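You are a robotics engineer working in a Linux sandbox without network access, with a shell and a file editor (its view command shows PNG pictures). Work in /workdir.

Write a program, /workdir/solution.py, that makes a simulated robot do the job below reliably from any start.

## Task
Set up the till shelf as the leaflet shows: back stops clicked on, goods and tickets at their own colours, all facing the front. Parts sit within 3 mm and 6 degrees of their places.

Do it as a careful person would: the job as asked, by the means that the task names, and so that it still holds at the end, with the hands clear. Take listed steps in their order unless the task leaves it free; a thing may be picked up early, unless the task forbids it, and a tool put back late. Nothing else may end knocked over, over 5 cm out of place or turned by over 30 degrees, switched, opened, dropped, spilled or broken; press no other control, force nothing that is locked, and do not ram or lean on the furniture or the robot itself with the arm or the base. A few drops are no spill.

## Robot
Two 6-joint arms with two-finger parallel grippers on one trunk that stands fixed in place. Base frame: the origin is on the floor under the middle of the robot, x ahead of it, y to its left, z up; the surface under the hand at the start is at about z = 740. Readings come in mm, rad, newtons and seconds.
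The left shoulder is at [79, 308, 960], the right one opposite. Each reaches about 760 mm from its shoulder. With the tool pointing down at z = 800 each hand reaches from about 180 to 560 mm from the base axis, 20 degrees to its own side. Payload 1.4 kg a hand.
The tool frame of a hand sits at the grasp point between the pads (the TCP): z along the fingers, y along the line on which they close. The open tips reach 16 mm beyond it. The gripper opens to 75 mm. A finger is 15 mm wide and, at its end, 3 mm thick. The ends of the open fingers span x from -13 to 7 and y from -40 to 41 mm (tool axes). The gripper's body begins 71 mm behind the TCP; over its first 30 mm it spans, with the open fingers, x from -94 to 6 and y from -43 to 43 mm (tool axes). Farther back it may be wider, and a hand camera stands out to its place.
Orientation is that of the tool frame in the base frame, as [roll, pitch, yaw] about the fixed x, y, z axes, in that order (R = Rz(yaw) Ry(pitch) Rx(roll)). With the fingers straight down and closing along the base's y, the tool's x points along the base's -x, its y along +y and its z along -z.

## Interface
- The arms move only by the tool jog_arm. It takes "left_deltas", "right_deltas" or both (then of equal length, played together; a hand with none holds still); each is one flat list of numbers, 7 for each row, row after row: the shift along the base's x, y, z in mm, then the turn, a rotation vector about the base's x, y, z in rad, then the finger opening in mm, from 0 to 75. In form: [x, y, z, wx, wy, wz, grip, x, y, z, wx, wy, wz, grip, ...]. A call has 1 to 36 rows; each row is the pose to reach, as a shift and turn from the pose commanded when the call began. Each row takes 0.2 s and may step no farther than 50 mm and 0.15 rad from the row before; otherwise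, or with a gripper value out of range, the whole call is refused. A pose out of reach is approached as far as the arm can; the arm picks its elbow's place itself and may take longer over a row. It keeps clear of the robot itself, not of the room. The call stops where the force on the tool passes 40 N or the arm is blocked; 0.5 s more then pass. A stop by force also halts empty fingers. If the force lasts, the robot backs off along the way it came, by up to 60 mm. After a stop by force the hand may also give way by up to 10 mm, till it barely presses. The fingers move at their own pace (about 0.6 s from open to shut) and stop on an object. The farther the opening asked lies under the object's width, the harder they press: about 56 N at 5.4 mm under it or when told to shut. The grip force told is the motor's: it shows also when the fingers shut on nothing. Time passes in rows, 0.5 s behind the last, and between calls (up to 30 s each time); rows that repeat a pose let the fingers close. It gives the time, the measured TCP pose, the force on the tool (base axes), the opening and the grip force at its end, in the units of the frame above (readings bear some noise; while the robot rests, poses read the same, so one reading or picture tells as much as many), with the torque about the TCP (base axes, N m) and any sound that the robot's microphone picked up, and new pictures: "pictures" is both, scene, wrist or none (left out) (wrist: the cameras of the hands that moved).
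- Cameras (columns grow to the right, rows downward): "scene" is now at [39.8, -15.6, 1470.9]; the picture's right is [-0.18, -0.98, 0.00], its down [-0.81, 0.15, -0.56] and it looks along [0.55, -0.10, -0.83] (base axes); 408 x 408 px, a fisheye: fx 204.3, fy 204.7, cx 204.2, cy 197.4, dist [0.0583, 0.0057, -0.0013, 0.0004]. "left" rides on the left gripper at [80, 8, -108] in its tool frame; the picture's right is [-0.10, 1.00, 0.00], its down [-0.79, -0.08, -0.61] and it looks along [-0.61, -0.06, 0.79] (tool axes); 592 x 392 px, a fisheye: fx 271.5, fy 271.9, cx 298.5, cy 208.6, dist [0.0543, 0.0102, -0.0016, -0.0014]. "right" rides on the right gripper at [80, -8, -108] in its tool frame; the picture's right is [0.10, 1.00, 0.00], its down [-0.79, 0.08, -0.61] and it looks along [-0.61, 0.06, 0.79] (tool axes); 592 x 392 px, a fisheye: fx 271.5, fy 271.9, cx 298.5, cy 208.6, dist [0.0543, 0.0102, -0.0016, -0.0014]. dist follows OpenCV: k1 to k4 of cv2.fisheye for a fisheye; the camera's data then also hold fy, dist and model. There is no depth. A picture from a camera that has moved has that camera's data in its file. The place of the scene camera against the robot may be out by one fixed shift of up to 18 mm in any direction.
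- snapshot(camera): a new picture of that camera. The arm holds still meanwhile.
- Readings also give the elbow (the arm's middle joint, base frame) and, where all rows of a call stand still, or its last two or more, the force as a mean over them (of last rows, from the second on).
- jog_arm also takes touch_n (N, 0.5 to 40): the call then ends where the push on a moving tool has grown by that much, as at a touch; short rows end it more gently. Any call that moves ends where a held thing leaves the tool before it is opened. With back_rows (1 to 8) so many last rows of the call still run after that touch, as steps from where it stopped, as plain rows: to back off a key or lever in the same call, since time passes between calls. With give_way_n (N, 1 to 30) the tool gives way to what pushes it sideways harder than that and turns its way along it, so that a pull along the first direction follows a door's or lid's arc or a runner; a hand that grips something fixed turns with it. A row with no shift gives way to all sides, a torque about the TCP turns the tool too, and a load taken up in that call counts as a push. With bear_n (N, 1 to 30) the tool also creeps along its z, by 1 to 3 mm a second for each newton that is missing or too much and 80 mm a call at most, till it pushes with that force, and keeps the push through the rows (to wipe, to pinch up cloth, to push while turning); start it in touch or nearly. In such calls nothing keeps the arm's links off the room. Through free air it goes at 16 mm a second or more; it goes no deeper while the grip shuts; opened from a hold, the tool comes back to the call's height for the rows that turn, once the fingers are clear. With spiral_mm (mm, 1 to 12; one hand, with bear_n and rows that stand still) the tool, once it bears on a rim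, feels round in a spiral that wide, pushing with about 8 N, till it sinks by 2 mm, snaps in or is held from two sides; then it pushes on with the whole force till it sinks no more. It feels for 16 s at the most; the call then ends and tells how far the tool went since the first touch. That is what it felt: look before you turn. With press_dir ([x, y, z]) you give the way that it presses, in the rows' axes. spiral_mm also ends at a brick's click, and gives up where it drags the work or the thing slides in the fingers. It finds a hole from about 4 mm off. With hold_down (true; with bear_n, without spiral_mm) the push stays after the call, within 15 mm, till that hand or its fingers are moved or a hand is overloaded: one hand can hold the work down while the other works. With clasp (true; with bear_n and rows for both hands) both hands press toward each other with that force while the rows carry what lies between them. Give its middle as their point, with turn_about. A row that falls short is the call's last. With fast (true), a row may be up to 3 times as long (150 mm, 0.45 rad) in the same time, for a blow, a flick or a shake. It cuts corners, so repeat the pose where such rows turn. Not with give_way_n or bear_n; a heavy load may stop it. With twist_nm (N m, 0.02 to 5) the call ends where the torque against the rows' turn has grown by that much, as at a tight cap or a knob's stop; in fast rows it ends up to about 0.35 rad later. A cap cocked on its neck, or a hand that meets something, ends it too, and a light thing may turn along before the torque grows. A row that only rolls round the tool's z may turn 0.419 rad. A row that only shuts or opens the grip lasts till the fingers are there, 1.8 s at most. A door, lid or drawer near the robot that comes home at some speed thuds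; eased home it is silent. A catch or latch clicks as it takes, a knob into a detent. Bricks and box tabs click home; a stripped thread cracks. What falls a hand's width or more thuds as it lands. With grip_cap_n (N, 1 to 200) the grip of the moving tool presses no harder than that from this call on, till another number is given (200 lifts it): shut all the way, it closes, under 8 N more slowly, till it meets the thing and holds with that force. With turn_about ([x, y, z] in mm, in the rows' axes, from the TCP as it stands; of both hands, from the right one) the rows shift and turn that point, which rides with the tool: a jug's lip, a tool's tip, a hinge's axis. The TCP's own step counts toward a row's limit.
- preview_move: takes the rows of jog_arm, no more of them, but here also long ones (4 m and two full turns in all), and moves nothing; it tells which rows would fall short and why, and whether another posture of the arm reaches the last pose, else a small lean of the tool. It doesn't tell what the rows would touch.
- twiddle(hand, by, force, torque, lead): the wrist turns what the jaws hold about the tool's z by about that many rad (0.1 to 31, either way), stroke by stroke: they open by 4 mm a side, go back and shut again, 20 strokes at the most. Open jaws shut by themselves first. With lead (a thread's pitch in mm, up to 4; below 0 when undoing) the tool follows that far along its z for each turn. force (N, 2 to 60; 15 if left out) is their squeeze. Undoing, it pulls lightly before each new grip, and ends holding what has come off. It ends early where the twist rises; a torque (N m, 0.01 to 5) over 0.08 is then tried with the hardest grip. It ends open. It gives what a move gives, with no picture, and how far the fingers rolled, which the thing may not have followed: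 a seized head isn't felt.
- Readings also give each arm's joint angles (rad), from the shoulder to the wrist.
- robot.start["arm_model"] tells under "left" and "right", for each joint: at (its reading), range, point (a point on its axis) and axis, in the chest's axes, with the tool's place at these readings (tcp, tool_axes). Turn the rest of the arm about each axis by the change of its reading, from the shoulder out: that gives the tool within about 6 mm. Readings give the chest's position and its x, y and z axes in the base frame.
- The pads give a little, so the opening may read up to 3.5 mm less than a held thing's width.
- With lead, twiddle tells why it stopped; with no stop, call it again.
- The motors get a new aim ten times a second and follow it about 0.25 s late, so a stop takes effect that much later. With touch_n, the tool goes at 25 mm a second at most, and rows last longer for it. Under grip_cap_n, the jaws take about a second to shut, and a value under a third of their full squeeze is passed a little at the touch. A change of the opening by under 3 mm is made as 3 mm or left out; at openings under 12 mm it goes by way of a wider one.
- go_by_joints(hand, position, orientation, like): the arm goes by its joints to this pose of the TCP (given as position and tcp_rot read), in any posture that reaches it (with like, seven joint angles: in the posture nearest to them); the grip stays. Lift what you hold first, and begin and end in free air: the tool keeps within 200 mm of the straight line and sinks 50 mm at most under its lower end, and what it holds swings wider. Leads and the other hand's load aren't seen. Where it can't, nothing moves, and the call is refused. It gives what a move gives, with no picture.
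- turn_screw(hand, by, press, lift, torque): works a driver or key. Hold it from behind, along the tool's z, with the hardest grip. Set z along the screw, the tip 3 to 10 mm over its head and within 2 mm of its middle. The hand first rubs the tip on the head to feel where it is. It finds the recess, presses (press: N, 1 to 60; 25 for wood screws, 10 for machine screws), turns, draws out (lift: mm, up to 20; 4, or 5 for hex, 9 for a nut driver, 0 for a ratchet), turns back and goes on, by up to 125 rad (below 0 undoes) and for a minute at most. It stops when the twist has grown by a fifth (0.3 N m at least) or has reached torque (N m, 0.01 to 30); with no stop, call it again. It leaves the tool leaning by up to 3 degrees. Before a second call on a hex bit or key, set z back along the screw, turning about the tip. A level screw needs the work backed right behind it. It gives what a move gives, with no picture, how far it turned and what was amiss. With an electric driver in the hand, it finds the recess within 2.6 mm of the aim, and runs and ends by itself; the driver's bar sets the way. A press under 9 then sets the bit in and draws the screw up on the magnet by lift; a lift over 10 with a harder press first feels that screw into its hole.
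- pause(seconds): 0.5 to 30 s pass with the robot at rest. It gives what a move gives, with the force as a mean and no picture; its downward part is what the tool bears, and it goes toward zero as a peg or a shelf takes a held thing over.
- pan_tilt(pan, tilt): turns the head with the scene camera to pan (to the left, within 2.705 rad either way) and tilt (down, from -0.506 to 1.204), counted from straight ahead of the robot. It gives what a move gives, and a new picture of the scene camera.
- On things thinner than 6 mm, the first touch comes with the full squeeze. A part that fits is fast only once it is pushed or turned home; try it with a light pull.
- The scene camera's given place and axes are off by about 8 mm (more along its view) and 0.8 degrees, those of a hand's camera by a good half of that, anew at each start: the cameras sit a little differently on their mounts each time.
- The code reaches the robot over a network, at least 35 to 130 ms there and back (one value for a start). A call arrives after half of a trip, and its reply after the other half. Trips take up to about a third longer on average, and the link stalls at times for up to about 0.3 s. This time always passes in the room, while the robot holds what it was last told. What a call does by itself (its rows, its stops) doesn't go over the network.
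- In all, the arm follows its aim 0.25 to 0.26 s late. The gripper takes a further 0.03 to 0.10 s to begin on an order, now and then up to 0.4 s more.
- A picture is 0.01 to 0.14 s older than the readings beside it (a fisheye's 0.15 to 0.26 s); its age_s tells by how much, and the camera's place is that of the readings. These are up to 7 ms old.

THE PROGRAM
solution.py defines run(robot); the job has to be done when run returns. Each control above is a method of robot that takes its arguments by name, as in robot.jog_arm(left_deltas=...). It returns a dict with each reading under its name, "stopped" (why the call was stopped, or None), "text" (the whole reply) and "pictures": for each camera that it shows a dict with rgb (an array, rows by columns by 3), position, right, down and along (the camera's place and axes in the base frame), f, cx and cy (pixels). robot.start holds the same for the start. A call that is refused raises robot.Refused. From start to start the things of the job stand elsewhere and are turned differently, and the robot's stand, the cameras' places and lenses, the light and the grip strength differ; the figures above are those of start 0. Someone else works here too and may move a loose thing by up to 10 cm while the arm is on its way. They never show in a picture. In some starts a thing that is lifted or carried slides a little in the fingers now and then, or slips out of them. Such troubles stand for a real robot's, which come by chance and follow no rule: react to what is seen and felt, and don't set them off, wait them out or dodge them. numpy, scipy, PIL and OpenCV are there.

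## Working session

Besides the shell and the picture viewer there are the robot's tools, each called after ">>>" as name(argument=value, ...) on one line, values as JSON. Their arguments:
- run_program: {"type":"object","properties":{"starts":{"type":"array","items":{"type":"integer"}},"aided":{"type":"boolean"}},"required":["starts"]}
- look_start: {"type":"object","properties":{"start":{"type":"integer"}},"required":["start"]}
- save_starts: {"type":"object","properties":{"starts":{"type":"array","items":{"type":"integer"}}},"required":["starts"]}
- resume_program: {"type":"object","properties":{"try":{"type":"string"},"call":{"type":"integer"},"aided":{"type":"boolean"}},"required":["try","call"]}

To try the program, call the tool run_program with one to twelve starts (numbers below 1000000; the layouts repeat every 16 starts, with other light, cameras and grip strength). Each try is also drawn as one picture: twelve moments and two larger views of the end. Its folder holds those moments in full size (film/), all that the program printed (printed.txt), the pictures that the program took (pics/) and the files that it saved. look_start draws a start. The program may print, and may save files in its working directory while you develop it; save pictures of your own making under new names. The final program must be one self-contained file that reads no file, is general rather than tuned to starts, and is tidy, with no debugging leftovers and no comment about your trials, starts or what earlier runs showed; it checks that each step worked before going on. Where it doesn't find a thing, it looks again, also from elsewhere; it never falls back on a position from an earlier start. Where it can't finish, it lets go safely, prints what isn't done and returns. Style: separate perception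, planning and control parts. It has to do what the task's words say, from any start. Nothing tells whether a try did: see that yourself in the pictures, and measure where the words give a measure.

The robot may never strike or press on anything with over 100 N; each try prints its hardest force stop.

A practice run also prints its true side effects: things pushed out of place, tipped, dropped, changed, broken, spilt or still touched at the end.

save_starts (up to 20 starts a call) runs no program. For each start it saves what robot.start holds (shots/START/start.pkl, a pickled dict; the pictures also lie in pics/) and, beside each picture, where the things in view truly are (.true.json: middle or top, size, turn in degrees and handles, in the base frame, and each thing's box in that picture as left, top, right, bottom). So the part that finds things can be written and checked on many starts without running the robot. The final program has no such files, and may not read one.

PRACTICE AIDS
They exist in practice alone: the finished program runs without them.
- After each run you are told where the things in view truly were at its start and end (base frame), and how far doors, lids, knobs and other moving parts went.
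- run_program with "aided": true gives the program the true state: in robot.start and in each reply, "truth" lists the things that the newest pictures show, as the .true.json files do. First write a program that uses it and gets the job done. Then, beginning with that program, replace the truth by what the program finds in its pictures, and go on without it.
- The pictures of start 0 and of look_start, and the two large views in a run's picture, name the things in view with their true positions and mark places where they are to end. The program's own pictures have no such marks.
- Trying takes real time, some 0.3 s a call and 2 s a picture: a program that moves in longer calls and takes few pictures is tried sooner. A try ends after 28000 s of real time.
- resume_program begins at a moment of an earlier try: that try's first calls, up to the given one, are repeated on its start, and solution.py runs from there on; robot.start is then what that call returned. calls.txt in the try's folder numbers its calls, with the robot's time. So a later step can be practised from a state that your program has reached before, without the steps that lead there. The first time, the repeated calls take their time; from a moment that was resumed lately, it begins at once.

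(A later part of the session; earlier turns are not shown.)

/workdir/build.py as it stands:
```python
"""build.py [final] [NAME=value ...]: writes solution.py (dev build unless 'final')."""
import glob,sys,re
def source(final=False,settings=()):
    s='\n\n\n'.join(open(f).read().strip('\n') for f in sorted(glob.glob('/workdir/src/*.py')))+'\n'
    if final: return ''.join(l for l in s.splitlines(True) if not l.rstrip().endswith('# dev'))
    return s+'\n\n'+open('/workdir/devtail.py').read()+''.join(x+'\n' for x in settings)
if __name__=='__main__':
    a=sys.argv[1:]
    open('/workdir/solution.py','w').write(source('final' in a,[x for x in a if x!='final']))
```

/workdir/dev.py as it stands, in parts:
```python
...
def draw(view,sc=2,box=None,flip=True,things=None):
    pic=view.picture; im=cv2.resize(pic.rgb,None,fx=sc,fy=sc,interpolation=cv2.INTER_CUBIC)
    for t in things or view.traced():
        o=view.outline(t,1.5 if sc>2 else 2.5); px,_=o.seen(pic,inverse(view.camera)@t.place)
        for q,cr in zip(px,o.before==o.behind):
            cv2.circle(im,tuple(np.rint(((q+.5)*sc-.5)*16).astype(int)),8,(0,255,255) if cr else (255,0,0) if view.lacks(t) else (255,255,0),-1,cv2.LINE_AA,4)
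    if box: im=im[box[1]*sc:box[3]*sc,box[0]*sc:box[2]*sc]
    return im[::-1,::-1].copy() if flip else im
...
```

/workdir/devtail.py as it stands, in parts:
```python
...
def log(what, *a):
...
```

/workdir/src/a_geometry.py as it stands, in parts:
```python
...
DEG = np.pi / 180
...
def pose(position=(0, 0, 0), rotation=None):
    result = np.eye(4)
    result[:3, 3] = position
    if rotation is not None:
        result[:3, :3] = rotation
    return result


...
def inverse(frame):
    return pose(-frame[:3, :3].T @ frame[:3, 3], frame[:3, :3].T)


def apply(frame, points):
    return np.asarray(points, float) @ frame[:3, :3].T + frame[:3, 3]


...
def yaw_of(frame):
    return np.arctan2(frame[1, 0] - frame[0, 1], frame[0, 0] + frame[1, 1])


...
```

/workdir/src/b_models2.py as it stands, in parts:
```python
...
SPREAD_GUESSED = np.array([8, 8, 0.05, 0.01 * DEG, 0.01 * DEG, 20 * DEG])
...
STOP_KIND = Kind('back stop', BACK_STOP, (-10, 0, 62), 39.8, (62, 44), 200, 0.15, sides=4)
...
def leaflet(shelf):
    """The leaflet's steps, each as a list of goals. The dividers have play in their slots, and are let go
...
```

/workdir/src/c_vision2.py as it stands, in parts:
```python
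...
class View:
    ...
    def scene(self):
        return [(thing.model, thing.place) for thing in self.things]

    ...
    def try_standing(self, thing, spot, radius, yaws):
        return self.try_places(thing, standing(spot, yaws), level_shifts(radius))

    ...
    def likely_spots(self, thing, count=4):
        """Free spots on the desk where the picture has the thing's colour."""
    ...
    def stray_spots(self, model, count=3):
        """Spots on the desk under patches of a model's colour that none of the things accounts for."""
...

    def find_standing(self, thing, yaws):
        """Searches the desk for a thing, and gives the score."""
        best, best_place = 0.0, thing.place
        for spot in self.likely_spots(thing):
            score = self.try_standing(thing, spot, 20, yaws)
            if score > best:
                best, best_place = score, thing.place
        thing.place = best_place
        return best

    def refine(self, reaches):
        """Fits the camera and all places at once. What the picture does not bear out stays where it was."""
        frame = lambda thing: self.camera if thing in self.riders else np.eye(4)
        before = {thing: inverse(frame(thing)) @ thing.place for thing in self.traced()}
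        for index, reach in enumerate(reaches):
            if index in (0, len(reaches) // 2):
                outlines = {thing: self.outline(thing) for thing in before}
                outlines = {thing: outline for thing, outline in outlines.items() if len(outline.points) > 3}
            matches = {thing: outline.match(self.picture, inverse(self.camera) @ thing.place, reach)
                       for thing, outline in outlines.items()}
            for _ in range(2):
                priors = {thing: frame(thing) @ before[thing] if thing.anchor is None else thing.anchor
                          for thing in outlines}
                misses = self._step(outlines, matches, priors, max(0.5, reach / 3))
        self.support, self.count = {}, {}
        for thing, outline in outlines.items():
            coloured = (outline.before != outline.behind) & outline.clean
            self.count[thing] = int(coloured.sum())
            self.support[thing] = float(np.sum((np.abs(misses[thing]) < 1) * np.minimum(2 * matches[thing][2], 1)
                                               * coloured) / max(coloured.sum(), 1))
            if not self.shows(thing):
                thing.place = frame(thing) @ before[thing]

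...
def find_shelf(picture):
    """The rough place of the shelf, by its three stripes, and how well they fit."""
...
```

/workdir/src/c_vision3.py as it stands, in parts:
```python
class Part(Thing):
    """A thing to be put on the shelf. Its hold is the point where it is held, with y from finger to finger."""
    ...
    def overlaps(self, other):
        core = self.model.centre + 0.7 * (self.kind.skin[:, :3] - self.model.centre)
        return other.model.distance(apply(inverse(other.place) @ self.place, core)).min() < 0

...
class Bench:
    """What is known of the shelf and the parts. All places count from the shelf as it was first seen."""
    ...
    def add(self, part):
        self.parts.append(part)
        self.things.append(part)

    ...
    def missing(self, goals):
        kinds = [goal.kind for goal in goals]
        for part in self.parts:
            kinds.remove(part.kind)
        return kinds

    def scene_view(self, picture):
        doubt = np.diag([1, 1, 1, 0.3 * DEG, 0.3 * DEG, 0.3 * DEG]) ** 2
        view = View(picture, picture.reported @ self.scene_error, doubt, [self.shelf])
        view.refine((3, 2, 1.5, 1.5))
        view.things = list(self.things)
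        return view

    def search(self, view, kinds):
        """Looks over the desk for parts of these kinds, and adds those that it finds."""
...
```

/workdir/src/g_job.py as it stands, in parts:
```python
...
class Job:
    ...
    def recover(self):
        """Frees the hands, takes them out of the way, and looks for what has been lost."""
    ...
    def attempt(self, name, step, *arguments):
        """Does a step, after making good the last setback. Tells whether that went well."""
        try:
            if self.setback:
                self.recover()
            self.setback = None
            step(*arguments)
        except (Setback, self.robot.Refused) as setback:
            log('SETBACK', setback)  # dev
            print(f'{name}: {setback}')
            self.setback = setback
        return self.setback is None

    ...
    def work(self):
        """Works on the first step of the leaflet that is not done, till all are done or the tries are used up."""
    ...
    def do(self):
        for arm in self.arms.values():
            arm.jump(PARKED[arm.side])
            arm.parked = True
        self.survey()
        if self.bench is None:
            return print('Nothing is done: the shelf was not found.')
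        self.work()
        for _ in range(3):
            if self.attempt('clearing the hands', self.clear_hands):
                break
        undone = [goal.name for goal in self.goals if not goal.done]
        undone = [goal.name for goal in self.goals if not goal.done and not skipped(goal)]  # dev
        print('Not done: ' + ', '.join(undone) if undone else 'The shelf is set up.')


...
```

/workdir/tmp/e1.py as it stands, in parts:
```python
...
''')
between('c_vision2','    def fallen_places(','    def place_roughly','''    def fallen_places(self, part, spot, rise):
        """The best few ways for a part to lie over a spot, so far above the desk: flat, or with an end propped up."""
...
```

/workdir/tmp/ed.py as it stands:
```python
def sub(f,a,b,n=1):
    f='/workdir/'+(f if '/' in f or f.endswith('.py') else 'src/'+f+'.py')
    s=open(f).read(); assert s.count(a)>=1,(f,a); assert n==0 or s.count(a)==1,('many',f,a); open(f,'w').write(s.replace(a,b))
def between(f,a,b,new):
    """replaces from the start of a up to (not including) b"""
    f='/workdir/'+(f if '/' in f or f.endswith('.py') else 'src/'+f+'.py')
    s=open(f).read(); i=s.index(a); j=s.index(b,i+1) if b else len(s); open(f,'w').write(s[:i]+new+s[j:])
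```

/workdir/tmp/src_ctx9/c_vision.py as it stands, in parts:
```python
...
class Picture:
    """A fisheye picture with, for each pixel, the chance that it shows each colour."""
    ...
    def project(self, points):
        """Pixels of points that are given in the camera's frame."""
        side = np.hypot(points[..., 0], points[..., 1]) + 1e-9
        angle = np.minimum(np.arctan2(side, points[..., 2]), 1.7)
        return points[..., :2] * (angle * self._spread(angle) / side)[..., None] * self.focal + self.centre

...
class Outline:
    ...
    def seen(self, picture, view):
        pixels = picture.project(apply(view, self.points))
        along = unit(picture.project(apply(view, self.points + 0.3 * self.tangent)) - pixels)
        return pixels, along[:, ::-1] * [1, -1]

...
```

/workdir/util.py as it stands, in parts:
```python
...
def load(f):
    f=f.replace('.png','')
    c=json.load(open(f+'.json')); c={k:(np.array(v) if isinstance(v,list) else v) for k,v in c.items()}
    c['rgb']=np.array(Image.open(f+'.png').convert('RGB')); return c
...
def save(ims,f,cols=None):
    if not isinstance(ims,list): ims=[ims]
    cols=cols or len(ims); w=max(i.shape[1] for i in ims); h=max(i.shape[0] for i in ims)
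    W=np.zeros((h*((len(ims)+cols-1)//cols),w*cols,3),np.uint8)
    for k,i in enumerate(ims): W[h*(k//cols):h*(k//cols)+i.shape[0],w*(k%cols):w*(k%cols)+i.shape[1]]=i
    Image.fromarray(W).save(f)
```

```bash
cd /workdir; grep -E "survey|LOOK|locate|route" runs/031_start2/log.txt | awk '$1<=13 || ($1>=58 && $1<=64) || ($1>=78 && $1<=82) || ($1>=103 && $1<=107) || ($1>=124 && $1<=137)' | cut -c1-200; python - <<'E'
import pickle,numpy as np
L=pickle.load(open('/workdir/runs/031_start2/log.pkl','rb')); p=None
for e in L:
    if e[0]=='truth' and e[2]:
        s=[(np.round(t['centre']).tolist(),round(t['tilt'])) for t in e[2] if 'stop' in t['name'] and t['centre'][0]<440 and t['centre'][1]>150]
        if s!=p and s: print(e[1],s); p=s
E
```

```text
  11   12.4 survey [519.1 -36.9] -0.0 [('divider', 519, 120), ('divider', 519, 166), ('blue ticket', 444, 238), ('green ticket', 504, 238), ('pink ticket', 564, 238), ('green bottle', 534, -364), ('gr
  11   12.4 route left [[422, 34, 965]]
  13   17.6 LOOK l tool [-20.3  23.3  -3.2] [1.1 4.3 2.5]  s:0.74/396 d:0.86/45 d:0.57/42 bt:0.86/28 gt:0.74/47 pt:0.73/44 gb:0.80/72 bb:0.81/38 bb:0.76/33 
  13   17.6 route left [[465, 120, 851]]
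  60   77.2 LOOK l tool [-0.2  1.2 -1.0] [0.0 0.2 0.1]  s:0.66/615 d:0.52/97 d*:0.63/114 gt:0.85/59 pt:0.63/53 gb:0.81/51 gb:0.41/14 pb:0.58/45 pb:0.74/106 bb:0.95/121 col 0.75 T err [-0.0  0.3 -0.7] 
  60   77.2 route left [[428, 331, 871]]
  62   82.9 LOOK l tool [ 0.8 -2.0  3.0] [-0.4 -0.4  0.2]  s:0.47/72 bt:0.74/88 gt:0.80/80 pt:0.72/76 bs*:0.98/50 bs:0.83/48 col 0.99 T err [-0.7  0.4 -0.2] yaw 21/21 tilt 0/0
  64   85.9 LOOK l tool [ 0.6 -0.4  0.3] [ 0.0 -0.1  0.0]  s:0.17/49 bt:0.79/116 gt:0.86/99 pt:0.84/70 bs*:0.99/66 bs:0.96/55 col 0.99 T err [-0.3  0.3 -0.2] yaw 21/21 tilt 0/0
  78  104.0 LOOK l tool [-0.1  0.1 -0.3] [-0.0  0.1  0.2]  s:0.74/268 d:0.80/13 d:0.41/32 bt:0.69/50 gt:0.58/46 pt:0.51/26 gb:0.68/45 gb:0.81/94 pb:0.76/45 bb:0.76/62 bs*:1.00/60 bs:0.82/39 col 0.99 T
  78  104.0 route left [[105, 513, 1032]]
  79  110.0 route right [[415, -97, 965]]
  81  114.4 LOOK r tool [-20.3  17.8   2.0] [-1.7 -2.9  1.4]  s:0.77/480 d:0.49/53 d:0.59/60 bt:0.44/21 gb:0.73/32 gb:0.88/54 pb:0.97/75 pb:0.81/110 bb:0.80/90 bs:0.89/46 bs:0.86/27 
  81  114.4 route right [[321, 42, 869]]
 103  146.9 LOOK r tool [-0.2  0.3 -0.9] [-0.1  0.1 -0.0]  s:0.78/287 d:0.60/93 d:0.38/64 pt:0.79/31 gb:0.65/90 pb:0.76/49 pb:0.74/143 bb:0.81/126 bs*:0.98/65 col 0.68 T err [ 0.6 -0.1 -0.4] yaw 1/1 t
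 103  146.9 route right [[77, -500, 1030]]
 104  152.1 route left [[462, 344, 864]]
 106  156.2 LOOK l tool [-1.6 -2.4  0.8] [-0.4  0.0  0.0]  s:0.58/60 d:0.60/15 d:0.43/14 bt:0.74/97 gt:0.83/84 pt:0.73/69 bs*:0.85/74 col 0.98 T err [-1.0  0.5 -0.2] yaw -1/-1 tilt 0/0
 125  184.3 LOOK l tool [ 0.7  1.5 -0.9] [0.0 0.1 0.2]  s:0.69/297 d:0.60/94 d:0.82/52 pt:0.67/47 gb:0.84/59 pb:0.48/43 pb:0.72/122 bb:0.86/155 bs:0.92/53 bs*:0.91/78 col 0.81 T err [ 0.5 -0.2 -0.4] y
 125  184.3 route left [[105, 512, 1029]]
 129  192.3 route left [[273, 256, 965]]
 131  196.7 LOOK l tool [ 1.9 -2.4  1.9] [-0.9 -0.2  0.7]  s:0.68/160 d:0.62/29 d:0.50/25 bt:0.65/46 gt:0.77/34 pt:0.77/26 bs:0.70/13 bs:0.88/18 
 131  196.7   locate back stop [385.0 247.0 774.0] -> [384.8 247.1 773.9] top [-0.0, -0.0, 1.0] back [1.0, 0.01, 0.0] support 0.46/48 col 0.82
 131  196.7   locate back stop [394.0 245.0 774.0] -> [394.5 244.8 773.9] top [0.0, -0.0, 1.0] back [0.98, -0.18, -0.0] support 0.42/38 col 0.78
 131  196.7   locate back stop [391.0 233.0 750.0] -> [390.9 232.6 749.8] top [0.2, 0.98, -0.04] back [0.1, -0.06, -0.99] support 0.80/45 col 0.96
 131  196.7   locate back stop [391.0 233.0 749.0] -> [391.3 232.8 749.4] top [-0.17, -0.99, -0.02] back [0.12, 0.0, -0.99] support 0.78/45 col 0.97
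 131  196.7   locate back stop [397.0 232.0 755.0] -> [397.3 231.9 754.8] top [-0.16, -0.99, 0.0] back [0.97, -0.16, -0.19] support 0.81/42 col 0.98
 131  196.7   locate back stop [399.0 231.0 754.0] -> [398.8 230.9 754.1] top [-0.23, -0.97, 0.08] back [-0.09, 0.1, 0.99] support 0.79/43 col 0.97
 131  196.7   locate back stop [387.0 235.0 773.0] -> [386.9 235.3 772.7] top [0.22, 0.97, -0.06] back [-0.04, 0.07, 1.0] support 0.74/48 col 0.95
 131  196.7   locate back stop [388.0 232.0 771.0] -> [387.7 232.3 770.7] top [-0.15, -0.99, -0.04] back [-0.11, -0.02, 0.99] support 0.72/45 col 0.92
 131  196.7   locate back stop [374.0 233.0 772.0] -> [374.2 233.3 772.4] top [0.09, 1.0, -0.0] back [-0.01, -0.0, -1.0] support 0.67/55 col 0.88
 131  196.7   locate back stop [377.0 237.0 771.0] -> [376.8 236.9 770.9] top [-0.28, -0.95, 0.1] back [0.04, -0.12, -0.99] support 0.68/55 col 0.89
 131  196.7   locate back stop [369.0 242.0 801.0] -> [368.8 242.1 800.5] top [0.26, 0.96, -0.1] back [0.12, 0.07, 0.99] support 0.58/52 col 0.82
 131  196.7   locate back stop [367.0 233.0 801.0] -> [367.1 233.2 800.8] top [-0.12, -0.99, -0.07] back [0.07, -0.08, 0.99] support 0.67/52 col 0.81
 131  196.7   locate back stop [360.0 233.0 812.0] -> [359.8 233.3 811.8] top [0.05, -0.94, -0.33] back [0.02, -0.33, 0.94] support 0.47/49 col 0.80
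 131  196.7   locate back stop [358.0 244.0 816.0] -> [358.3 244.4 816.5] top [0.43, 0.8, -0.42] back [0.24, 0.35, 0.91] support 0.41/51 col 0.80
 131  196.7   locate back stop [341.0 238.0 842.0] -> [340.9 238.1 841.9] top [0.79, -0.26, -0.55] back [0.56, -0.06, 0.83] support 0.66/50 col 0.88
 131  196.7   locate back stop [339.0 234.0 839.0] -> [338.7 233.9 839.0] top [0.15, 0.99, 0.03] back [0.99, -0.15, 0.01] support 0.50/60 col 0.62
 131  196.7   locate back stop [352.0 234.0 837.0] -> [352.3 234.5 837.0] top [0.92, -0.28, -0.27] back [0.29, 0.04, 0.96] support 0.55/55 col 0.72
 131  196.7   locate back stop [342.0 252.0 839.0] -> [342.4 252.3 839.3] top [-0.21, -0.98, 0.04] back [0.98, -0.21, -0.03] support 0.49/62 col 0.62
 131  196.7 route left [[280, 256, 965]]
 133  202.7   locate back stop [385.0 247.0 774.0] -> [385.5 247.4 773.8] top [-0.0, -0.0, 1.0] back [1.0, 0.01, 0.0] support 0.48/48 col 0.83
 133  202.7   locate back stop [390.0 233.0 750.0] -> [390.4 232.5 750.3] top [0.2, 0.98, -0.05] back [0.09, -0.07, -0.99] support 0.89/46 col 0.97
 133  202.7   locate back stop [390.0 233.0 751.0] -> [390.1 232.6 750.7] top [-0.17, -0.99, 0.0] back [0.1, -0.02, -0.99] support 0.90/45 col 0.97
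 133  202.7   locate back stop [397.0 232.0 757.0] -> [397.1 231.8 756.7] top [0.15, 0.99, 0.03] back [-0.15, -0.0, 0.99] support 1.00/45 col 0.98
 133  202.7   locate back stop [396.0 232.0 757.0] -> [396.3 232.3 757.4] top [-0.12, -0.99, -0.03] back [0.92, -0.1, -0.38] support 0.93/47 col 0.97
 133  202.7   locate back stop [377.0 234.0 769.0] -> [376.6 234.0 768.6] top [0.1, 0.99, 0.04] back [0.0, 0.04, -1.0] support 0.77/55 col 0.91
 133  202.7   locate back stop [389.0 235.0 769.0] -> [389.1 234.5 769.1] top [0.21, 0.98, -0.04] back [-0.08, 0.06, 0.99] support 0.82/47 col 0.96
 133  202.7   locate back stop [375.0 238.0 774.0] -> [375.3 238.3 773.6] top [-0.28, -0.96, 0.08] back [0.02, -0.08, -1.0] support 0.69/56 col 0.88
 133  202.7   locate back stop [386.0 233.0 772.0] -> [386.2 232.6 772.4] top [-0.14, -0.99, -0.03] back [-0.15, -0.01, 0.99] support 0.78/46 col 0.94
 133  202.7   locate back stop [370.0 242.0 800.0] -> [369.8 242.3 799.9] top [0.26, 0.96, -0.12] back [0.1, 0.1, 0.99] support 0.63/52 col 0.84
 133  202.7   locate back stop [368.0 234.0 801.0] -> [368.0 233.5 800.5] top [-0.13, -0.99, -0.06] back [0.04, -0.06, 1.0] support 0.63/53 col 0.81
 133  202.7   locate back stop [362.0 246.0 812.0] -> [361.9 245.9 812.3] top [0.38, 0.86, -0.33] back [0.2, 0.27, 0.94] support 0.53/48 col 0.80
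 133  202.7   locate back stop [361.0 234.0 811.0] -> [360.7 233.8 811.3] top [0.03, -0.95, -0.3] back [0.05, -0.3, 0.95] support 0.52/48 col 0.79
 133  202.7   locate back stop [340.0 235.0 838.0] -> [340.3 234.8 838.4] top [0.15, 0.99, 0.03] back [0.99, -0.15, -0.01] support 0.52/60 col 0.64
 133  202.7   locate back stop [345.0 247.0 837.0] -> [345.3 247.2 837.4] top [-0.07, -0.98, -0.19] back [0.11, -0.19, 0.97] support 0.40/61 col 0.66
 133  202.7   locate back stop [348.0 234.0 829.0] -> [348.2 234.5 829.1] top [0.12, 0.99, 0.06] back [0.2, -0.08, 0.98] support 0.52/60 col 0.65
 133  202.7 LOOK l tool [-0.3 -0.6  0.7] [ 0.1  0.0 -0.3]  s:0.67/157 d:0.69/28 d:0.48/25 bt:0.62/48 gt:0.81/31 pt:0.85/25 gb:0.80/61 bs:0.77/13 bs:0.93/14 bs*:0.97/43 col 0.98 T err [-0.7 -0.7  0.3] 
 133  202.7 route left [[293, 289, 965]]
 135  209.2   locate back stop [398.0 232.0 755.0] -> [398.2 231.6 755.1] top [0.21, 0.97, -0.06] back [-0.13, 0.09, 0.99] support 0.85/51 col 0.98
 135  209.2   locate back stop [391.0 234.0 750.0] -> [390.7 233.7 750.2] top [0.21, 0.98, -0.06] back [0.06, -0.08, -1.0] support 0.75/45 col 0.96
 135  209.2   locate back stop [390.0 234.0 751.0] -> [390.4 233.8 750.7] top [-0.21, -0.98, 0.06] back [0.06, -0.08, -1.0] support 0.80/45 col 0.95
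 135  209.2   locate back stop [399.0 231.0 754.0] -> [398.8 231.3 753.7] top [-0.21, -0.98, 0.07] back [-0.16, 0.1, 0.98] support 0.79/44 col 0.97
 135  209.2   locate back stop [391.0 236.0 768.0] -> [390.8 236.5 768.0] top [0.18, 0.98, -0.0] back [-0.07, 0.02, 1.0] support 0.70/45 col 0.94
 135  209.2   locate back stop [382.0 245.0 784.0] -> [382.1 245.0 784.2] top [0.4, 0.85, -0.35] back [0.12, 0.32, 0.94] support 0.74/54 col 0.90
 135  209.2   locate back stop [378.0 241.0 772.0] -> [377.9 240.6 772.5] top [-0.18, -0.98, -0.02] back [0.07, 0.01, -1.0] support 0.54/48 col 0.88
 135  209.2   locate back stop [385.0 238.0 777.0] -> [385.2 237.5 777.2] top [-0.26, -0.95, 0.16] back [-0.0, 0.17, 0.99] support 0.66/47 col 0.91
 135  209.2   locate back stop [376.0 248.0 793.0] -> [376.4 247.9 793.4] top [0.31, 0.93, -0.19] back [0.11, 0.17, 0.98] support 0.55/54 col 0.84
 135  209.2   locate back stop [372.0 243.0 799.0] -> [372.2 242.5 799.3] top [-0.16, -0.99, -0.02] back [0.06, -0.03, 1.0] support 0.52/54 col 0.83
 135  209.2   locate back stop [366.0 258.0 812.0] -> [366.4 257.8 812.4] top [0.44, 0.74, -0.51] back [0.28, 0.43, 0.86] support 0.53/52 col 0.80
 135  209.2   locate back stop [354.0 250.0 829.0] -> [354.1 249.7 829.0] top [0.19, 0.98, -0.04] back [0.24, -0.0, 0.97] support 0.53/66 col 0.67
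 135  209.2   locate back stop [347.0 252.0 838.0] -> [347.3 251.7 837.6] top [0.22, 0.97, -0.08] back [0.97, -0.22, -0.04] support 0.52/67 col 0.65
 135  209.2 LOOK l tool [0.0 0.1 0.6] [-0.1 -0.0 -0.0]  s:0.66/119 d:0.73/11 bt:0.71/38 gt:0.92/13 bs*:0.90/49 col 0.97 T err [ 0.1 -0.5 -0.7] tilt 89/90
 135  209.2 route left [[280, 219, 965]]
 137  216.2   locate back stop [386.0 221.0 774.0] -> [385.6 221.0 773.8] top [-0.0, -0.0, 1.0] back [1.0, 0.06, 0.0] support 0.47/38 col 0.87
 137  216.2   locate back stop [398.0 232.0 754.0] -> [398.5 231.8 754.2] top [-0.12, -0.99, -0.07] back [-0.18, -0.04, 0.98] support 0.91/43 col 0.98
 137  216.2   locate back stop [390.0 233.0 752.0] -> [389.7 233.4 751.6] top [-0.13, -0.99, -0.05] back [0.1, 0.04, -0.99] support 0.82/45 col 0.95
 137  216.2   locate back stop [398.0 232.0 755.0] -> [397.8 231.9 755.4] top [0.16, 0.99, 0.02] back [-0.12, -0.0, 0.99] support 0.84/45 col 0.98
 137  216.2   locate back stop [389.0 233.0 752.0] -> [389.5 233.3 751.5] top [0.13, 0.99, 0.04] back [0.08, 0.03, -1.0] support 0.84/45 col 0.96
 137  216.2   locate back stop [389.0 232.0 769.0] -> [388.5 232.5 769.2] top [0.17, 0.99, 0.03] back [-0.13, -0.0, 0.99] support 0.77/47 col 0.95
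 137  216.2   locate back stop [373.0 235.0 774.0] -> [372.6 235.0 774.3] top [-0.12, -0.99, -0.07] back [-0.03, 0.07, -1.0] support 0.82/55 col 0.87
 137  216.2   locate back stop [376.0 231.0 770.0] -> [376.3 230.9 769.5] top [-0.05, 0.97, 0.24] back [0.0, 0.24, -0.97] support 0.71/54 col 0.91
 137  216.2   locate back stop [391.0 231.0 765.0] -> [390.8 231.3 764.9] top [-0.07, -0.99, -0.15] back [-0.22, -0.13, 0.97] support 0.86/44 col 0.96
 137  216.2   locate back stop [369.0 234.0 801.0] -> [368.6 234.1 800.9] top [0.13, 0.99, 0.05] back [0.06, -0.06, 1.0] support 0.60/55 col 0.81
 137  216.2   locate back stop [369.0 235.0 795.0] -> [369.4 235.0 795.4] top [-0.15, -0.98, 0.15] back [0.03, 0.15, 0.99] support 0.47/51 col 0.80
 137  216.2   locate back stop [361.0 234.0 811.0] -> [360.6 234.2 811.5] top [0.17, 0.99, 0.02] back [0.98, -0.17, -0.13] support 0.51/55 col 0.75
 137  216.2   locate back stop [354.0 236.0 799.0] -> [353.9 235.9 799.0] top [-0.13, -0.99, -0.03] back [-0.14, 0.04, -0.99] support 0.51/51 col 0.76
 137  216.2   locate back stop [343.0 236.0 838.0] -> [342.9 235.6 838.1] top [-0.16, -0.99, -0.02] back [0.99, -0.16, -0.05] support 0.58/70 col 0.63
 137  216.2   locate back stop [351.0 235.0 828.0] -> [351.1 234.8 828.3] top [-0.13, -0.99, -0.1] back [0.15, -0.12, 0.98] support 0.50/61 col 0.66
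 137  216.2   locate back stop [339.0 217.0 838.0] -> [339.2 216.7 838.2] top [0.11, 0.99, 0.1] back [0.99, -0.11, -0.03] support 0.50/62 col 0.61
 137  216.2 LOOK l tool [-0.2  1.3  0.4] [ 0.4 -0.0  0.0]  s:0.71/222 d:0.55/37 d:0.42/47 bt:0.70/40 gt:0.99/27 pt:0.91/27 gb:0.67/66 bs:0.82/15 bs:0.87/22 bs*:0.98/52 col 0.97 T err [ 0.1 -0.8 -1.3] 
 137  216.2 route left [[282, 255, 965]]
13 [([416.0, 265.0, 774.0], 0)]
69 [([420.0, 219.0, 754.0], 90)]
```

```bash
cd /workdir; cat > tmp/t23.py <<'E'
import sys; sys.path.insert(0,'/workdir')
from dev import *
run=sys.argv[1]
fs=[f for f in sorted(glob.glob(f'runs/{run}/pics/*scene.png')) if '/000_' not in f][1::2][:3]
pic=Picture(util.load(fs[0])); place,score=find_shelf(pic); b=Bench(pic,place); goals=sum(leaflet(b.shelf.place),[]); ims=[]
for f in fs:
    pic=Picture(util.load(f)); v=b.scene_view(pic)
    b.search(v,b.missing(goals)); print(f,[k.name for k in b.missing(goals)],[(p.name,np.rint(p.place[:2,3]).tolist()) for p in b.parts if p.kind is STOP_KIND])
    if b.missing(goals):
        v=b.scene_view(pic); p=Part(STOP_KIND,pose(),SPREAD_GUESSED); v.things.append(p)
        for s in v.likely_spots(p): print(' spot',s,v.try_standing(p,s,20,np.array([-30,0,30])*DEG),p.place[:2,3],[t.name for t in b.things if p.overlaps(t)])
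        print(' stray',b.scene_view(pic).stray_spots(STOP_KIND.model))
        print(' true',v.try_standing(p,np.array([396.,277]),8,np.arange(-45,46,15)*DEG),p.place[:2,3],yaw_of(p.place)/DEG)
    c=pic.project(apply(inverse(v.camera),[400,280,770])).astype(int)
    ims.append(draw(v,6,box=(c[0]-45,c[1]-45,c[0]+45,c[1]+45),flip=False))
util.save(ims,'tmp/a.png',3)
E
python tmp/t23.py 031_start2
```

```text
runs/031_start2/pics/005_scene.png ['back stop'] [('back stop', [451.0, 344.0]), ('back stop', [500.0, 346.0])]
 spot [392.0 284.0] 0.40195364461225624 [396.0 280.0] []
 spot [432.0 324.0] 0.5289020640775561 [448.0 340.0] ['back stop']
 spot [480.0 324.0] 0.37738972515971575 [500.0 344.0] ['back stop']
 spot [520.0 364.0] 0.4229495651446856 [504.0 344.0] ['back stop']
 stray [array([392.1, 278.9])]
 true 0.4110153584042564 [397.6 281.8] -29.999999999999996
runs/031_start2/pics/008_scene.png ['back stop'] [('back stop', [451.0, 344.0]), ('back stop', [500.0, 346.0])]
 spot [392.0 284.0] 0.39804090999744157 [396.0 280.0] []
 spot [432.0 324.0] 0.488903671503067 [448.0 340.0] ['back stop']
 spot [480.0 324.0] 0.305235971104015 [496.0 344.0] ['back stop']
 spot [520.0 364.0] 0.4179465913772583 [508.0 344.0] ['back stop']
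 stray [array([391.2, 280.4])]
 true 0.3885660349494881 [397.6 281.8] -45.00000000000001
runs/031_start2/pics/011_scene.png ['back stop'] [('back stop', [451.0, 344.0]), ('back stop', [500.0, 346.0])]
 spot [384.0 268.0] 0.44125928112438745 [400.0 280.0] []
 spot [432.0 324.0] 0.5199222329891089 [448.0 336.0] ['back stop']
 spot [480.0 324.0] 0.4375943573457854 [500.0 344.0] ['back stop']
 spot [520.0 364.0] 0.40963559970259666 [508.0 344.0] ['back stop']
 stray [array([390.2, 274.9])]
 true 0.4476698270865849 [400.8 280.2] -29.999999999999996
```

View /workdir/tmp/a.png

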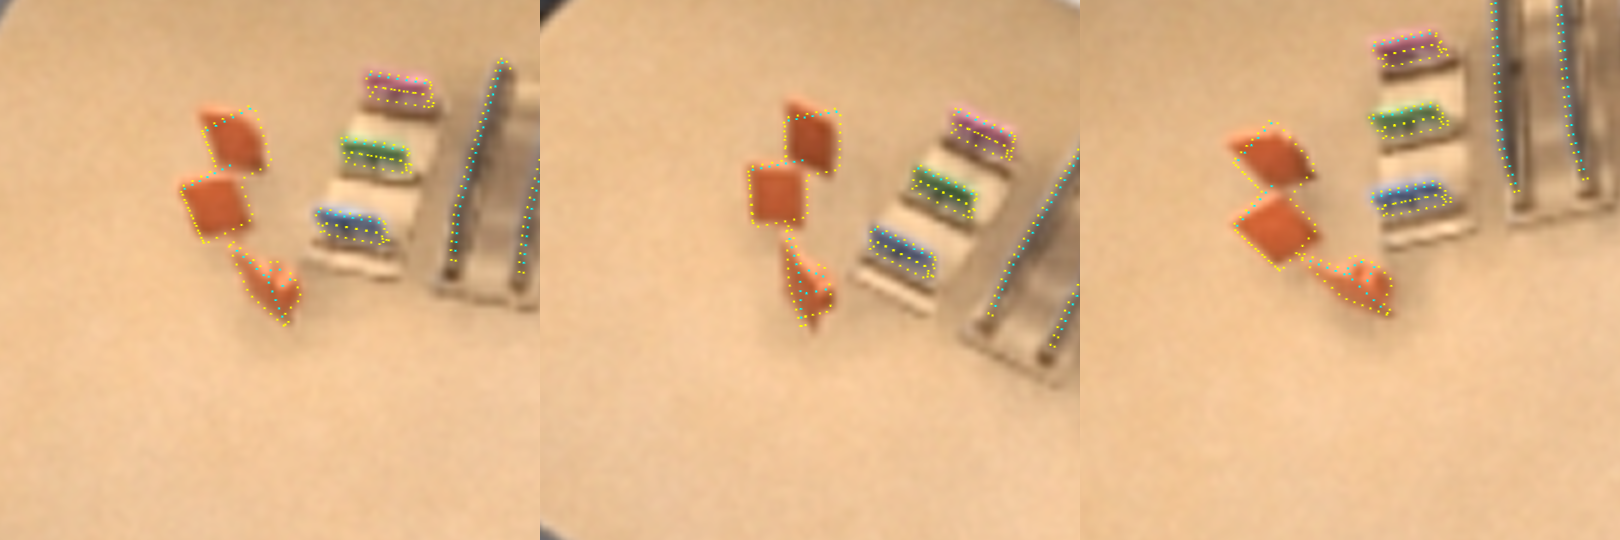

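```bash
cd /workdir; cat > tmp/e3.py <<'E'
import sys; sys.path.insert(0,'/workdir/tmp')
from ed import *
between('c_vision2','    def find_standing(','    def refine','''    def find_standing(self, part, yaws):
        """Searches the desk for a part, and gives the score."""
        best, best_place = 0.0, part.place
        for spot in self.likely_spots(part, 6):
            score = self.try_standing(part, spot, 20, yaws)
            if score > best and not any(part.overlaps(thing) for thing in self.things if thing is not part):
                best, best_place = score, part.place
        part.place = best_place
        return best

''')
sub('g_job',"            if self.setback:\n                self.recover()","            if self.setback or self.lost:\n                self.recover()")
sub('g_job',"        self.work()\n","        self.lost = self.bench.missing(self.goals)\n        self.work()\n")
E
python tmp/e3.py; python tmp/t23.py 031_start2; cat > tmp/ev2.py <<'E'
"""ev2.py run: drops & recovery with truth"""
import sys,re,pickle,numpy as np
run='/workdir/runs/'+sys.argv[1]; lo=int(sys.argv[2]) if len(sys.argv)>2 else 0; hi=int(sys.argv[3]) if len(sys.argv)>3 else 9999
L=pickle.load(open(run+'/log.pkl','rb')); out=[]; seen=set()
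for e in L:
    if e[0]=='truth' and e[2]:
        for t in e[2]:
            if t['tilt']>15:
                k=(t['name'],tuple(np.round(np.array(t['centre'])/8).tolist()))
                if k not in seen: seen.add(k); out.append((e[1],'%4d TRUE %s %s tilt %.0f yaw %.0f'%(e[1],t['name'],np.round(t['centre']).tolist(),t['tilt'],t['yaw'])))
p=None
for l in open(run+'/log.txt'):
    if re.search('PLAN.*(desk|top)|SETBACK|hunt|DROP|survey',l):
        k=re.sub(r'[-\d. ]+',' ',l[11:])
        if 'survey' in l: l=l[:40]
        if k!=p: out.append((int(l[:4]),re.sub(r'\.0\b','',re.sub(' +',' ',l[:4]+l[11:].rstrip()))[:150]))
        p=k
for n,l in sorted(out,key=lambda o:o[0]):
    if lo<=n<=hi: print(l)
E
for s in 4 7 10; do echo == $s; python tmp/ev2.py 031_start$s | awk '!s[substr($0,5)]++' | head -42; done
```

```text
runs/031_start2/pics/005_scene.png [] [('back stop', [451.0, 344.0]), ('back stop', [509.0, 348.0]), ('back stop', [396.0, 280.0])]
runs/031_start2/pics/008_scene.png [] [('back stop', [451.0, 344.0]), ('back stop', [509.0, 348.0]), ('back stop', [396.0, 280.0])]
runs/031_start2/pics/011_scene.png [] [('back stop', [451.0, 344.0]), ('back stop', [509.0, 348.0]), ('back stop', [396.0, 280.0])]
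== 4
 5 survey [529 -79.9] -0.1 [(
 53 PLAN back stop [515 290 740] yaw -28 -> desk [350 0] yaw -0 left tilt 20 yaw 0 cost 78.8
 72 PLAN back stop [350 3 740] yaw 0 -> back stop of the green lane [ 545 -150] yaw -0 right tilt 25 yaw 0 cost 22.4
 91 PLAN back stop [368 165 740] yaw 7 -> back stop of the blue lane [542 -73] yaw -0 right tilt 30 yaw 0 cost 17.7
 112 PLAN back stop [640 209 740] yaw -21 -> back stop of the pink lane [570 -3] yaw -0 left tilt 40 yaw 0 cost 29.4
 144 SETBACK the right arm was stopped: stopped in row 5 (right hand): the held thing left the tool; the commanded pose is now the measured one
 150 hunt blue box [ 707.7 -319.6]
 165 hunt blue box [ 727.6 -322.4]
 205 hunt green bottle [ 567.6 -446.5]
 277 DROPPED blue box row 13 of 19 [ 456 -118 985]
 278 SETBACK dropped on purpose
 284 hunt blue box [ 431 -116.8]
 328 DROPPED green bottle row 5 of 12 [ 407 -205 958]
 335 hunt green bottle [ 423.2 -200.7]
 394 DROPPED pink bottle row 13 of 20 [ 464 -32 1013]
 407 hunt pink bottle (560, -330)
 409 TRUE bubble mix bottle [84.0, -177.0, 70.0] tilt 90 yaw -97
 418 SETBACK the pink bottle is not to be found
== 7
 5 survey [531.4 -43] -0.8 [(
 56 PLAN back stop [523 328 740] yaw 14 -> desk [350 120] yaw -1 left tilt 20 yaw 0 cost 91.8
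 74 PLAN back stop [349 122 740] yaw -1 -> back stop of the green lane [ 547 -113] yaw -1 right tilt 20 yaw 0 cost 38.1
 100 PLAN back stop [613 332 740] yaw -18 -> back stop of the blue lane [544 -36] yaw -1 left tilt 45 yaw 0 cost 28.5
 122 PLAN back stop [398 298 740] yaw -25 -> back stop of the pink lane [573 33] yaw -1 left tilt 40 yaw 0 cost 19.6
 159 DROPPED blue box row 4 of 19 [ 605 -252 1012]
 160 SETBACK dropped on purpose
 166 hunt blue box [ 640.9 -261.8]
 235 DROPPED pink bottle row 7 of 24 [ 626 -221 1020]
 242 hunt pink bottle [ 620.5 -209.3]
 244 TRUE bubble mix bottle [612.0, -201.0, 794.0] tilt 55 yaw -128
 316 DROPPED green bottle row 4 of 12 [ 452 -226 970]
 323 hunt green bottle [ 493.9 -206.2]
 325 TRUE bubble mix bottle [675.0, -206.0, 765.0] tilt 90 yaw 0
 325 TRUE hand gel bottle [532.0, -226.0, 759.0] tilt 90 yaw -88
 331 SETBACK the green bottle cannot be taken and brought there
 337 SETBACK the pink bottle cannot be taken and brought there
 339 PLAN green bottle [ 460 -220 757] top [1, 0, 0] -> desk [ 491 -261] top [-0.3, -0.9, -0] right tilt 110 yaw 0 cost 18.2
 348 TRUE hand gel bottle [443.0, -287.0, 779.0] tilt 90 yaw 162
 353 TRUE hand gel bottle [443.0, -286.0, 759.0] tilt 90 yaw 162
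 353 PLAN green bottle [ 455 -219 757] top [-0.3, -0.9, 0] -> desk [ 470 -240] yaw 0 right tilt 75 yaw 0 cost 14.8
== 10
 11 survey [495 320.1] -0 [(
 54 PLAN back stop [358 674 740] yaw -15 -> back stop of the green lane [511 250] yaw -0 left tilt 20 yaw 0 cost 16.2
 74 PLAN back stop [306 681 740] yaw -32 -> back stop of the blue lane [507 327] yaw -0 left tilt 20 yaw 0 cost 16.2
 96 PLAN back stop [638 707 740] yaw -2 -> desk [390 720] yaw -0 left tilt 65 yaw 0 cost 111.5
 114 PLAN back stop [389 720 740] yaw 2 -> back stop of the pink lane [536 397] yaw -0 left tilt 20 yaw 0 cost 18.8
 186 DROPPED green bottle row 9 of 13 [460 213 978]
 187 SETBACK dropped on purpose
 193 hunt green bottle [454.6 118.1]
 195 TRUE hand gel bottle [461.0, 89.0, 759.0] tilt 90 yaw 160
 197 PLAN green bottle [487 169 758] top [-0.3, -0.9, 0] -> desk [430 0] yaw 0 left tilt 80 yaw 0 cost 19.1
 256 DROPPED pink bottle row 6 of 21 [ 499 129 1041]
 263 hunt pink bottle [555.9 82.9]
 265 TRUE bubble mix bottle [573.0, 52.0, 765.0] tilt 90 yaw -107
 274 TRUE bubble mix bottle [573.0, 53.0, 765.0] tilt 90 yaw -106
 306 DROPPED blue box row 5 of 22 [ 596 156 1028]
 313 hunt blue box [712.8 203.9]
 315 TRUE cotton bud box [645.0, 148.0, 796.0] tilt 42 yaw -72
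 319 PLAN blue box [613 157 751] top [0.6, 0.2, 0.8] -> desk [590 -80] yaw 0 left tilt 85 yaw 0 cost 35.3
 325 SETBACK the blue box cannot be taken and brought there
 379 PLAN pink bottle [521 89 762] top [1, -0.3, -0] -> desk [451 97] top [-0.3, -0.9, -0] left tilt 120 yaw -60 cost 34.4
 391 TRUE bubble mix bottle [426.0, 26.0, 781.0] tilt 90 yaw 160
 396 TRUE bubble mix bottle [425.0, 28.0, 765.0] tilt 90 yaw 160
 396 PLAN pink bottle [450 106 764] top [-0.3, -0.9, -0] -> desk [430 -80] yaw 0 right tilt 40 yaw -45 cost 11.9
 456 PLAN blue box [613 157 752] top [0.6, 0.2, 0.8] -> desk [590 120] yaw 0 left tilt 85 yaw 0 cost 27.5
 466 PLAN blue box [612 157 752] top [0.6, 0.2, 0.8] -> desk [590 120] yaw 0 left tilt 85 yaw 0 cost 27.5
 474 PLAN blue box [612 157 752] top [0.6, 0.2, 0.8] -> desk [590 120] yaw 0 left tilt 85 yaw 0 cost 27.3
 484 PLAN blue box [612 157 752] top [0.6, 0.2, 0.8] -> desk [590 120] yaw 0 left tilt 85 yaw 0 cost 27.4
 494 PLAN blue box [613 157 752] top [0.6, 0.2, 0.8] -> desk [590 120] yaw 0 left tilt 85 yaw 0 cost 27.2
```

```bash
cd /workdir; python tmp/ev2.py 031_start6 125 | awk '!s[substr($0,5)]++' | head -32; python - <<'E'
import pickle,numpy as np
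L=pickle.load(open('/workdir/runs/031_start6/log.pkl','rb')); seen=set()
for e in L:
    if e[0]=='truth' and e[2]:
        for t in e[2]:
            if 'box' in t['name']:
                k=tuple(np.round(np.array(t['centre'])/10).tolist())
                if k not in seen and t['centre'][2]<815: seen.add(k); print(e[1],np.round(t['centre']),round(t['yaw']),round(t['tilt']))
E
awk '$1>=128 && $1<=165' runs/031_start6/log.txt | grep -vE "pulse|miss |locate" | cut -c1-190 | head -50
```

```text
7 [593. 100. 799.] -80 0
7 [296.  85. 799.] -101 0
164 [272. 138. 799.] -99 0
310 [597.  99. 799.] -75 0
482 [279. 137. 800.] -99 7
 128  201.0 follow l 15 rows, short [ 7  0  2  2 -3 10] [ 1 -1 -1  1 -1  1] mm [-1.6 -0.7 -0.3] open 72.0
 128  201.0 route right [[363, 102, 917]]
 129  206.0 follow r 20 rows, short [ -3  16 -18  17 -17  -2] [ 1  1 -1 -1  1 -1] mm [ 2.8 -3.6 -3.1] open 74.9
 130  206.0 LOOK r tool [ 16.4 -17.4  -2.1] [-1.8  0.1  3.6]  s:0.57/148 d:0.35/49 d:0.46/24 gb:0.88/81 gb:0.76/148 pb:0.75/90 pb:0.82/79 bb:0.86/112 bb:0.32/83 bs:0.96/27 
 130  206.0 PLAN blue box [375.0  62.0 768.0] top [-0.7, 0.1, 0.7] -> desk [390.0 -40.0] yaw -45 right tilt 30 yaw 180 cost 26.2
 130  206.0 route right [[290, 73, 920]]
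 131  210.7 follow r 12 rows, short [  2 -12   6  -4  -6   3] [ 1 -1  1 -1 -1  1] mm [ 0.2 -0.1  3.4] open 72.0
 132  210.7 LOOK r tool [ 2.4  0.1 -1.2] [-0.4 -0.3 -0.2]  s:0.82/222 d:0.43/33 d:0.51/39 gt:0.57/21 gb:0.71/96 gb:0.75/81 pb:1.00/22 bb:0.90/39 bb*:0.49/81 bs:0.96/27 bs:1.00/18 bs:0.88/16 
 132  210.7 PLAN blue box [370.0  63.0 771.0] top [-0.7, 0.1, 0.7] -> desk [390.0 -40.0] yaw -45 right tilt 25 yaw 180 cost 14.8
 133  214.8 follow r 5 rows, short [-3  2  2 -9 -3 -6] [-1  1  1 -1 -1 -1] mm [ 2.2 -0.0 -1.2] open 72.0
 134  214.8 LOOK r tool [-0.1 -0.0  0.1] [0.0 0.1 0.2]  s:0.77/204 d:0.50/32 d:0.46/34 gb:0.77/41 gb:0.70/56 bb*:0.49/99 bs:0.92/26 bs:0.92/12 bs:0.96/16 col 0.90 T err [16.3 -2.6 14.9] tilt
 139  226.7 grip 0.0 -> 0.0 N 0.0 None
 140  227.8 grip 72.0 -> 72.0 N 0.1 None
 140  227.8 SETBACK the fingers missed the blue box
 141  229.8 follow r 5 rows, short [ 2 -6  7  5  0  2] [ 1 -1 -1  1 -1  1] mm [-1.7 -2.0  0.5] open 72.0
 141  229.8 route right [[126, -520, 1031]]
 142  235.2 follow r 19 rows, short [-3  0  3 -1  0 -6] [-1 -1  1  1  1 -1] mm [-1.1  0.2 -0.6] open 72.0
 142  235.2 route left [[236, 146, 965]]
 143  240.0 follow l 19 rows, short [ -7   0   9  -5   7 -10] [-1 -1  1 -1 -1  1] mm [-1.3  0.0 -2.3] open 72.0
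 144  240.0 LOOK l tool [0.6 0.4 0.1] [-0.1 -0.1  0.2]  s:0.76/253 d:0.62/51 d:0.88/33 gb:0.90/65 gb:0.91/13 pb:0.80/51 bb*:0.43/61 bs:1.00/44 bs:0.92/38 bs:0.85/26 col 0.78 T err [16.8 -2.8
 144  240.0 PLAN blue box [370.0  51.0 783.0] top [-0.7, 0.3, 0.6] -> desk [390.0 -40.0] yaw 68 left tilt 30 yaw 180 cost 12.4
 144  240.0 route left [[284, 89, 929]]
 145  245.0 follow l 7 rows, short [-1  0  4 -3  1 -5] [-1  1  1 -1  1 -1] mm [-0.7  0.0 -1.2] open 72.0
 146  245.0 LOOK l tool [-0.5 -0.3 -0.5] [ 0.1  0.0 -0.3]  s:0.82/245 d:0.54/41 d:0.76/33 gb:0.80/82 gb:0.98/69 pb:0.93/14 pb:0.69/29 bb:0.97/29 bb*:0.58/85 bs:0.97/34 bs:0.93/40 bs:0.94/20 
 146  245.0 PLAN blue box [375.0  52.0 789.0] top [-0.8, 0.2, 0.5] -> desk [390.0 -80.0] yaw 68 left tilt 35 yaw 180 cost 14.1
 147  250.0 follow l 6 rows, short [ 0  1  0  0 12 -5] [ 1  1  1 -1 -1  1] mm [ 1.2  1.3 -0.2] open 72.0
 148  250.0 SOUGHT blue box [-64.3  19.2 -49.1] [15.9 55.2  0.8] support 0.38 -> 0.87
 148  250.0 LOOK l tool [ 0.4 -0.5 -0.6] [0.0 0.1 0.0]  s:0.70/194 d:0.69/35 d:0.46/34 gb:0.72/55 gb:0.78/51 bb*:0.89/227 bs:0.84/31 bs:0.92/25 bs:0.94/18 col 0.89 T err [ 0.8  1.0 -0.2] yaw
 148  250.0 SETBACK the blue box has been moved
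 149  255.9 follow l 5 rows, short [-6  1  0  9  3  0] [-1 -1 -1  1  1 -1] mm [-2.2  0.5 -0.5] open 72.0
 149  255.9 PLAN blue box [311.0  71.0 740.0] yaw -11 -> rear blue box [484.0 293.0] yaw 0 left tilt 15 yaw 0 cost 6.5
 149  255.9 route left [[316, 70, 917]]
 150  261.0 follow l 4 rows, short [ 0  3 -8 11  3 -1] [ 1  1 -1  1  0  0] mm [0.2 0.6 1.1] open 72.0
 151  261.0 LOOK l tool [-0.6  0.2  0.4] [ 0.0 -0.1 -0.1]  s:0.86/253 d:0.56/46 d:0.58/49 gb:0.78/106 gb:0.85/100 pb:0.46/13 bb:1.00/41 bb*:0.48/180 bs:1.00/29 bs:0.97/36 bs:0.92/17 col 0.82
 151  261.0 PLAN blue box [310.0  71.0 740.0] yaw -11 -> rear blue box [484.0 293.0] yaw 0 left tilt 15 yaw 0 cost 6.5
 152  265.0 follow l 5 rows, short [ 0  9 -4 -2 -1 -2] [ 1  1  1 -1  0  1] mm [ 0.7 -0.8 -1.8] open 72.0
 153  265.0 LOOK l tool [ 0.2 -0.2 -0.4] [ 0.1  0.0 -0.1]  s:0.76/206 d:0.58/39 d:0.46/39 gb:0.68/57 gb:0.80/57 bb*:0.54/251 bs:0.90/30 bs:1.00/18 bs:0.94/18 col 0.85 T err [ 0.5  1.5 -0.2] 
 154  267.5 grip 0.0 -> 48.6 N 21.7 None
 155  269.1 follow l 3 rows, short [ 0 -3  3  5  0  0] [ 0 -1 -1  1  0  0] mm [-1.5  1.2  0.2] open 48.6
 155  269.1 route left [[274, 113, 967], [483, 293, 957]]
 155  269.1 DROPPED blue box row 7 of 17 [314.0 139.0 975.0]
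 156  271.8 !! ['heard: thud']
 156  271.8 RETRY dropped on purpose
 156  271.8 SETBACK dropped on purpose
 157  272.6 grip 72.0 -> 74.5 N 0.1 None
 158  274.6 follow l 5 rows, short [-6  4 -9 11 -1 -3] [-1 -1 -1  1  0 -1] mm [-1.4 -2.0  1.0] open 74.5
 158  274.6 route left [[124, 488, 1031]]
 159  278.3 follow l 14 rows, short [-2 -7  4  3  0 -5] [ 1 -1  1  1 -1  1] mm [ 0.0 -2.1  0.6] open 74.5
 162  280.5 hunt blue box [306.8 130.5]
 162  280.5 route left [[208, 198, 965]]Traceback (most recent call last):
  File "/workdir/tmp/ev2.py", line 16, in <module>
    if k!=p: out.append((int(l[:4]),re.sub(r'\.0\b','',re.sub(' +',' ',l[:4]+l[11:].rstrip()))[:150]))
                         ~~~^^^^^^^
ValueError: invalid literal for int() with base 10: '    '
```

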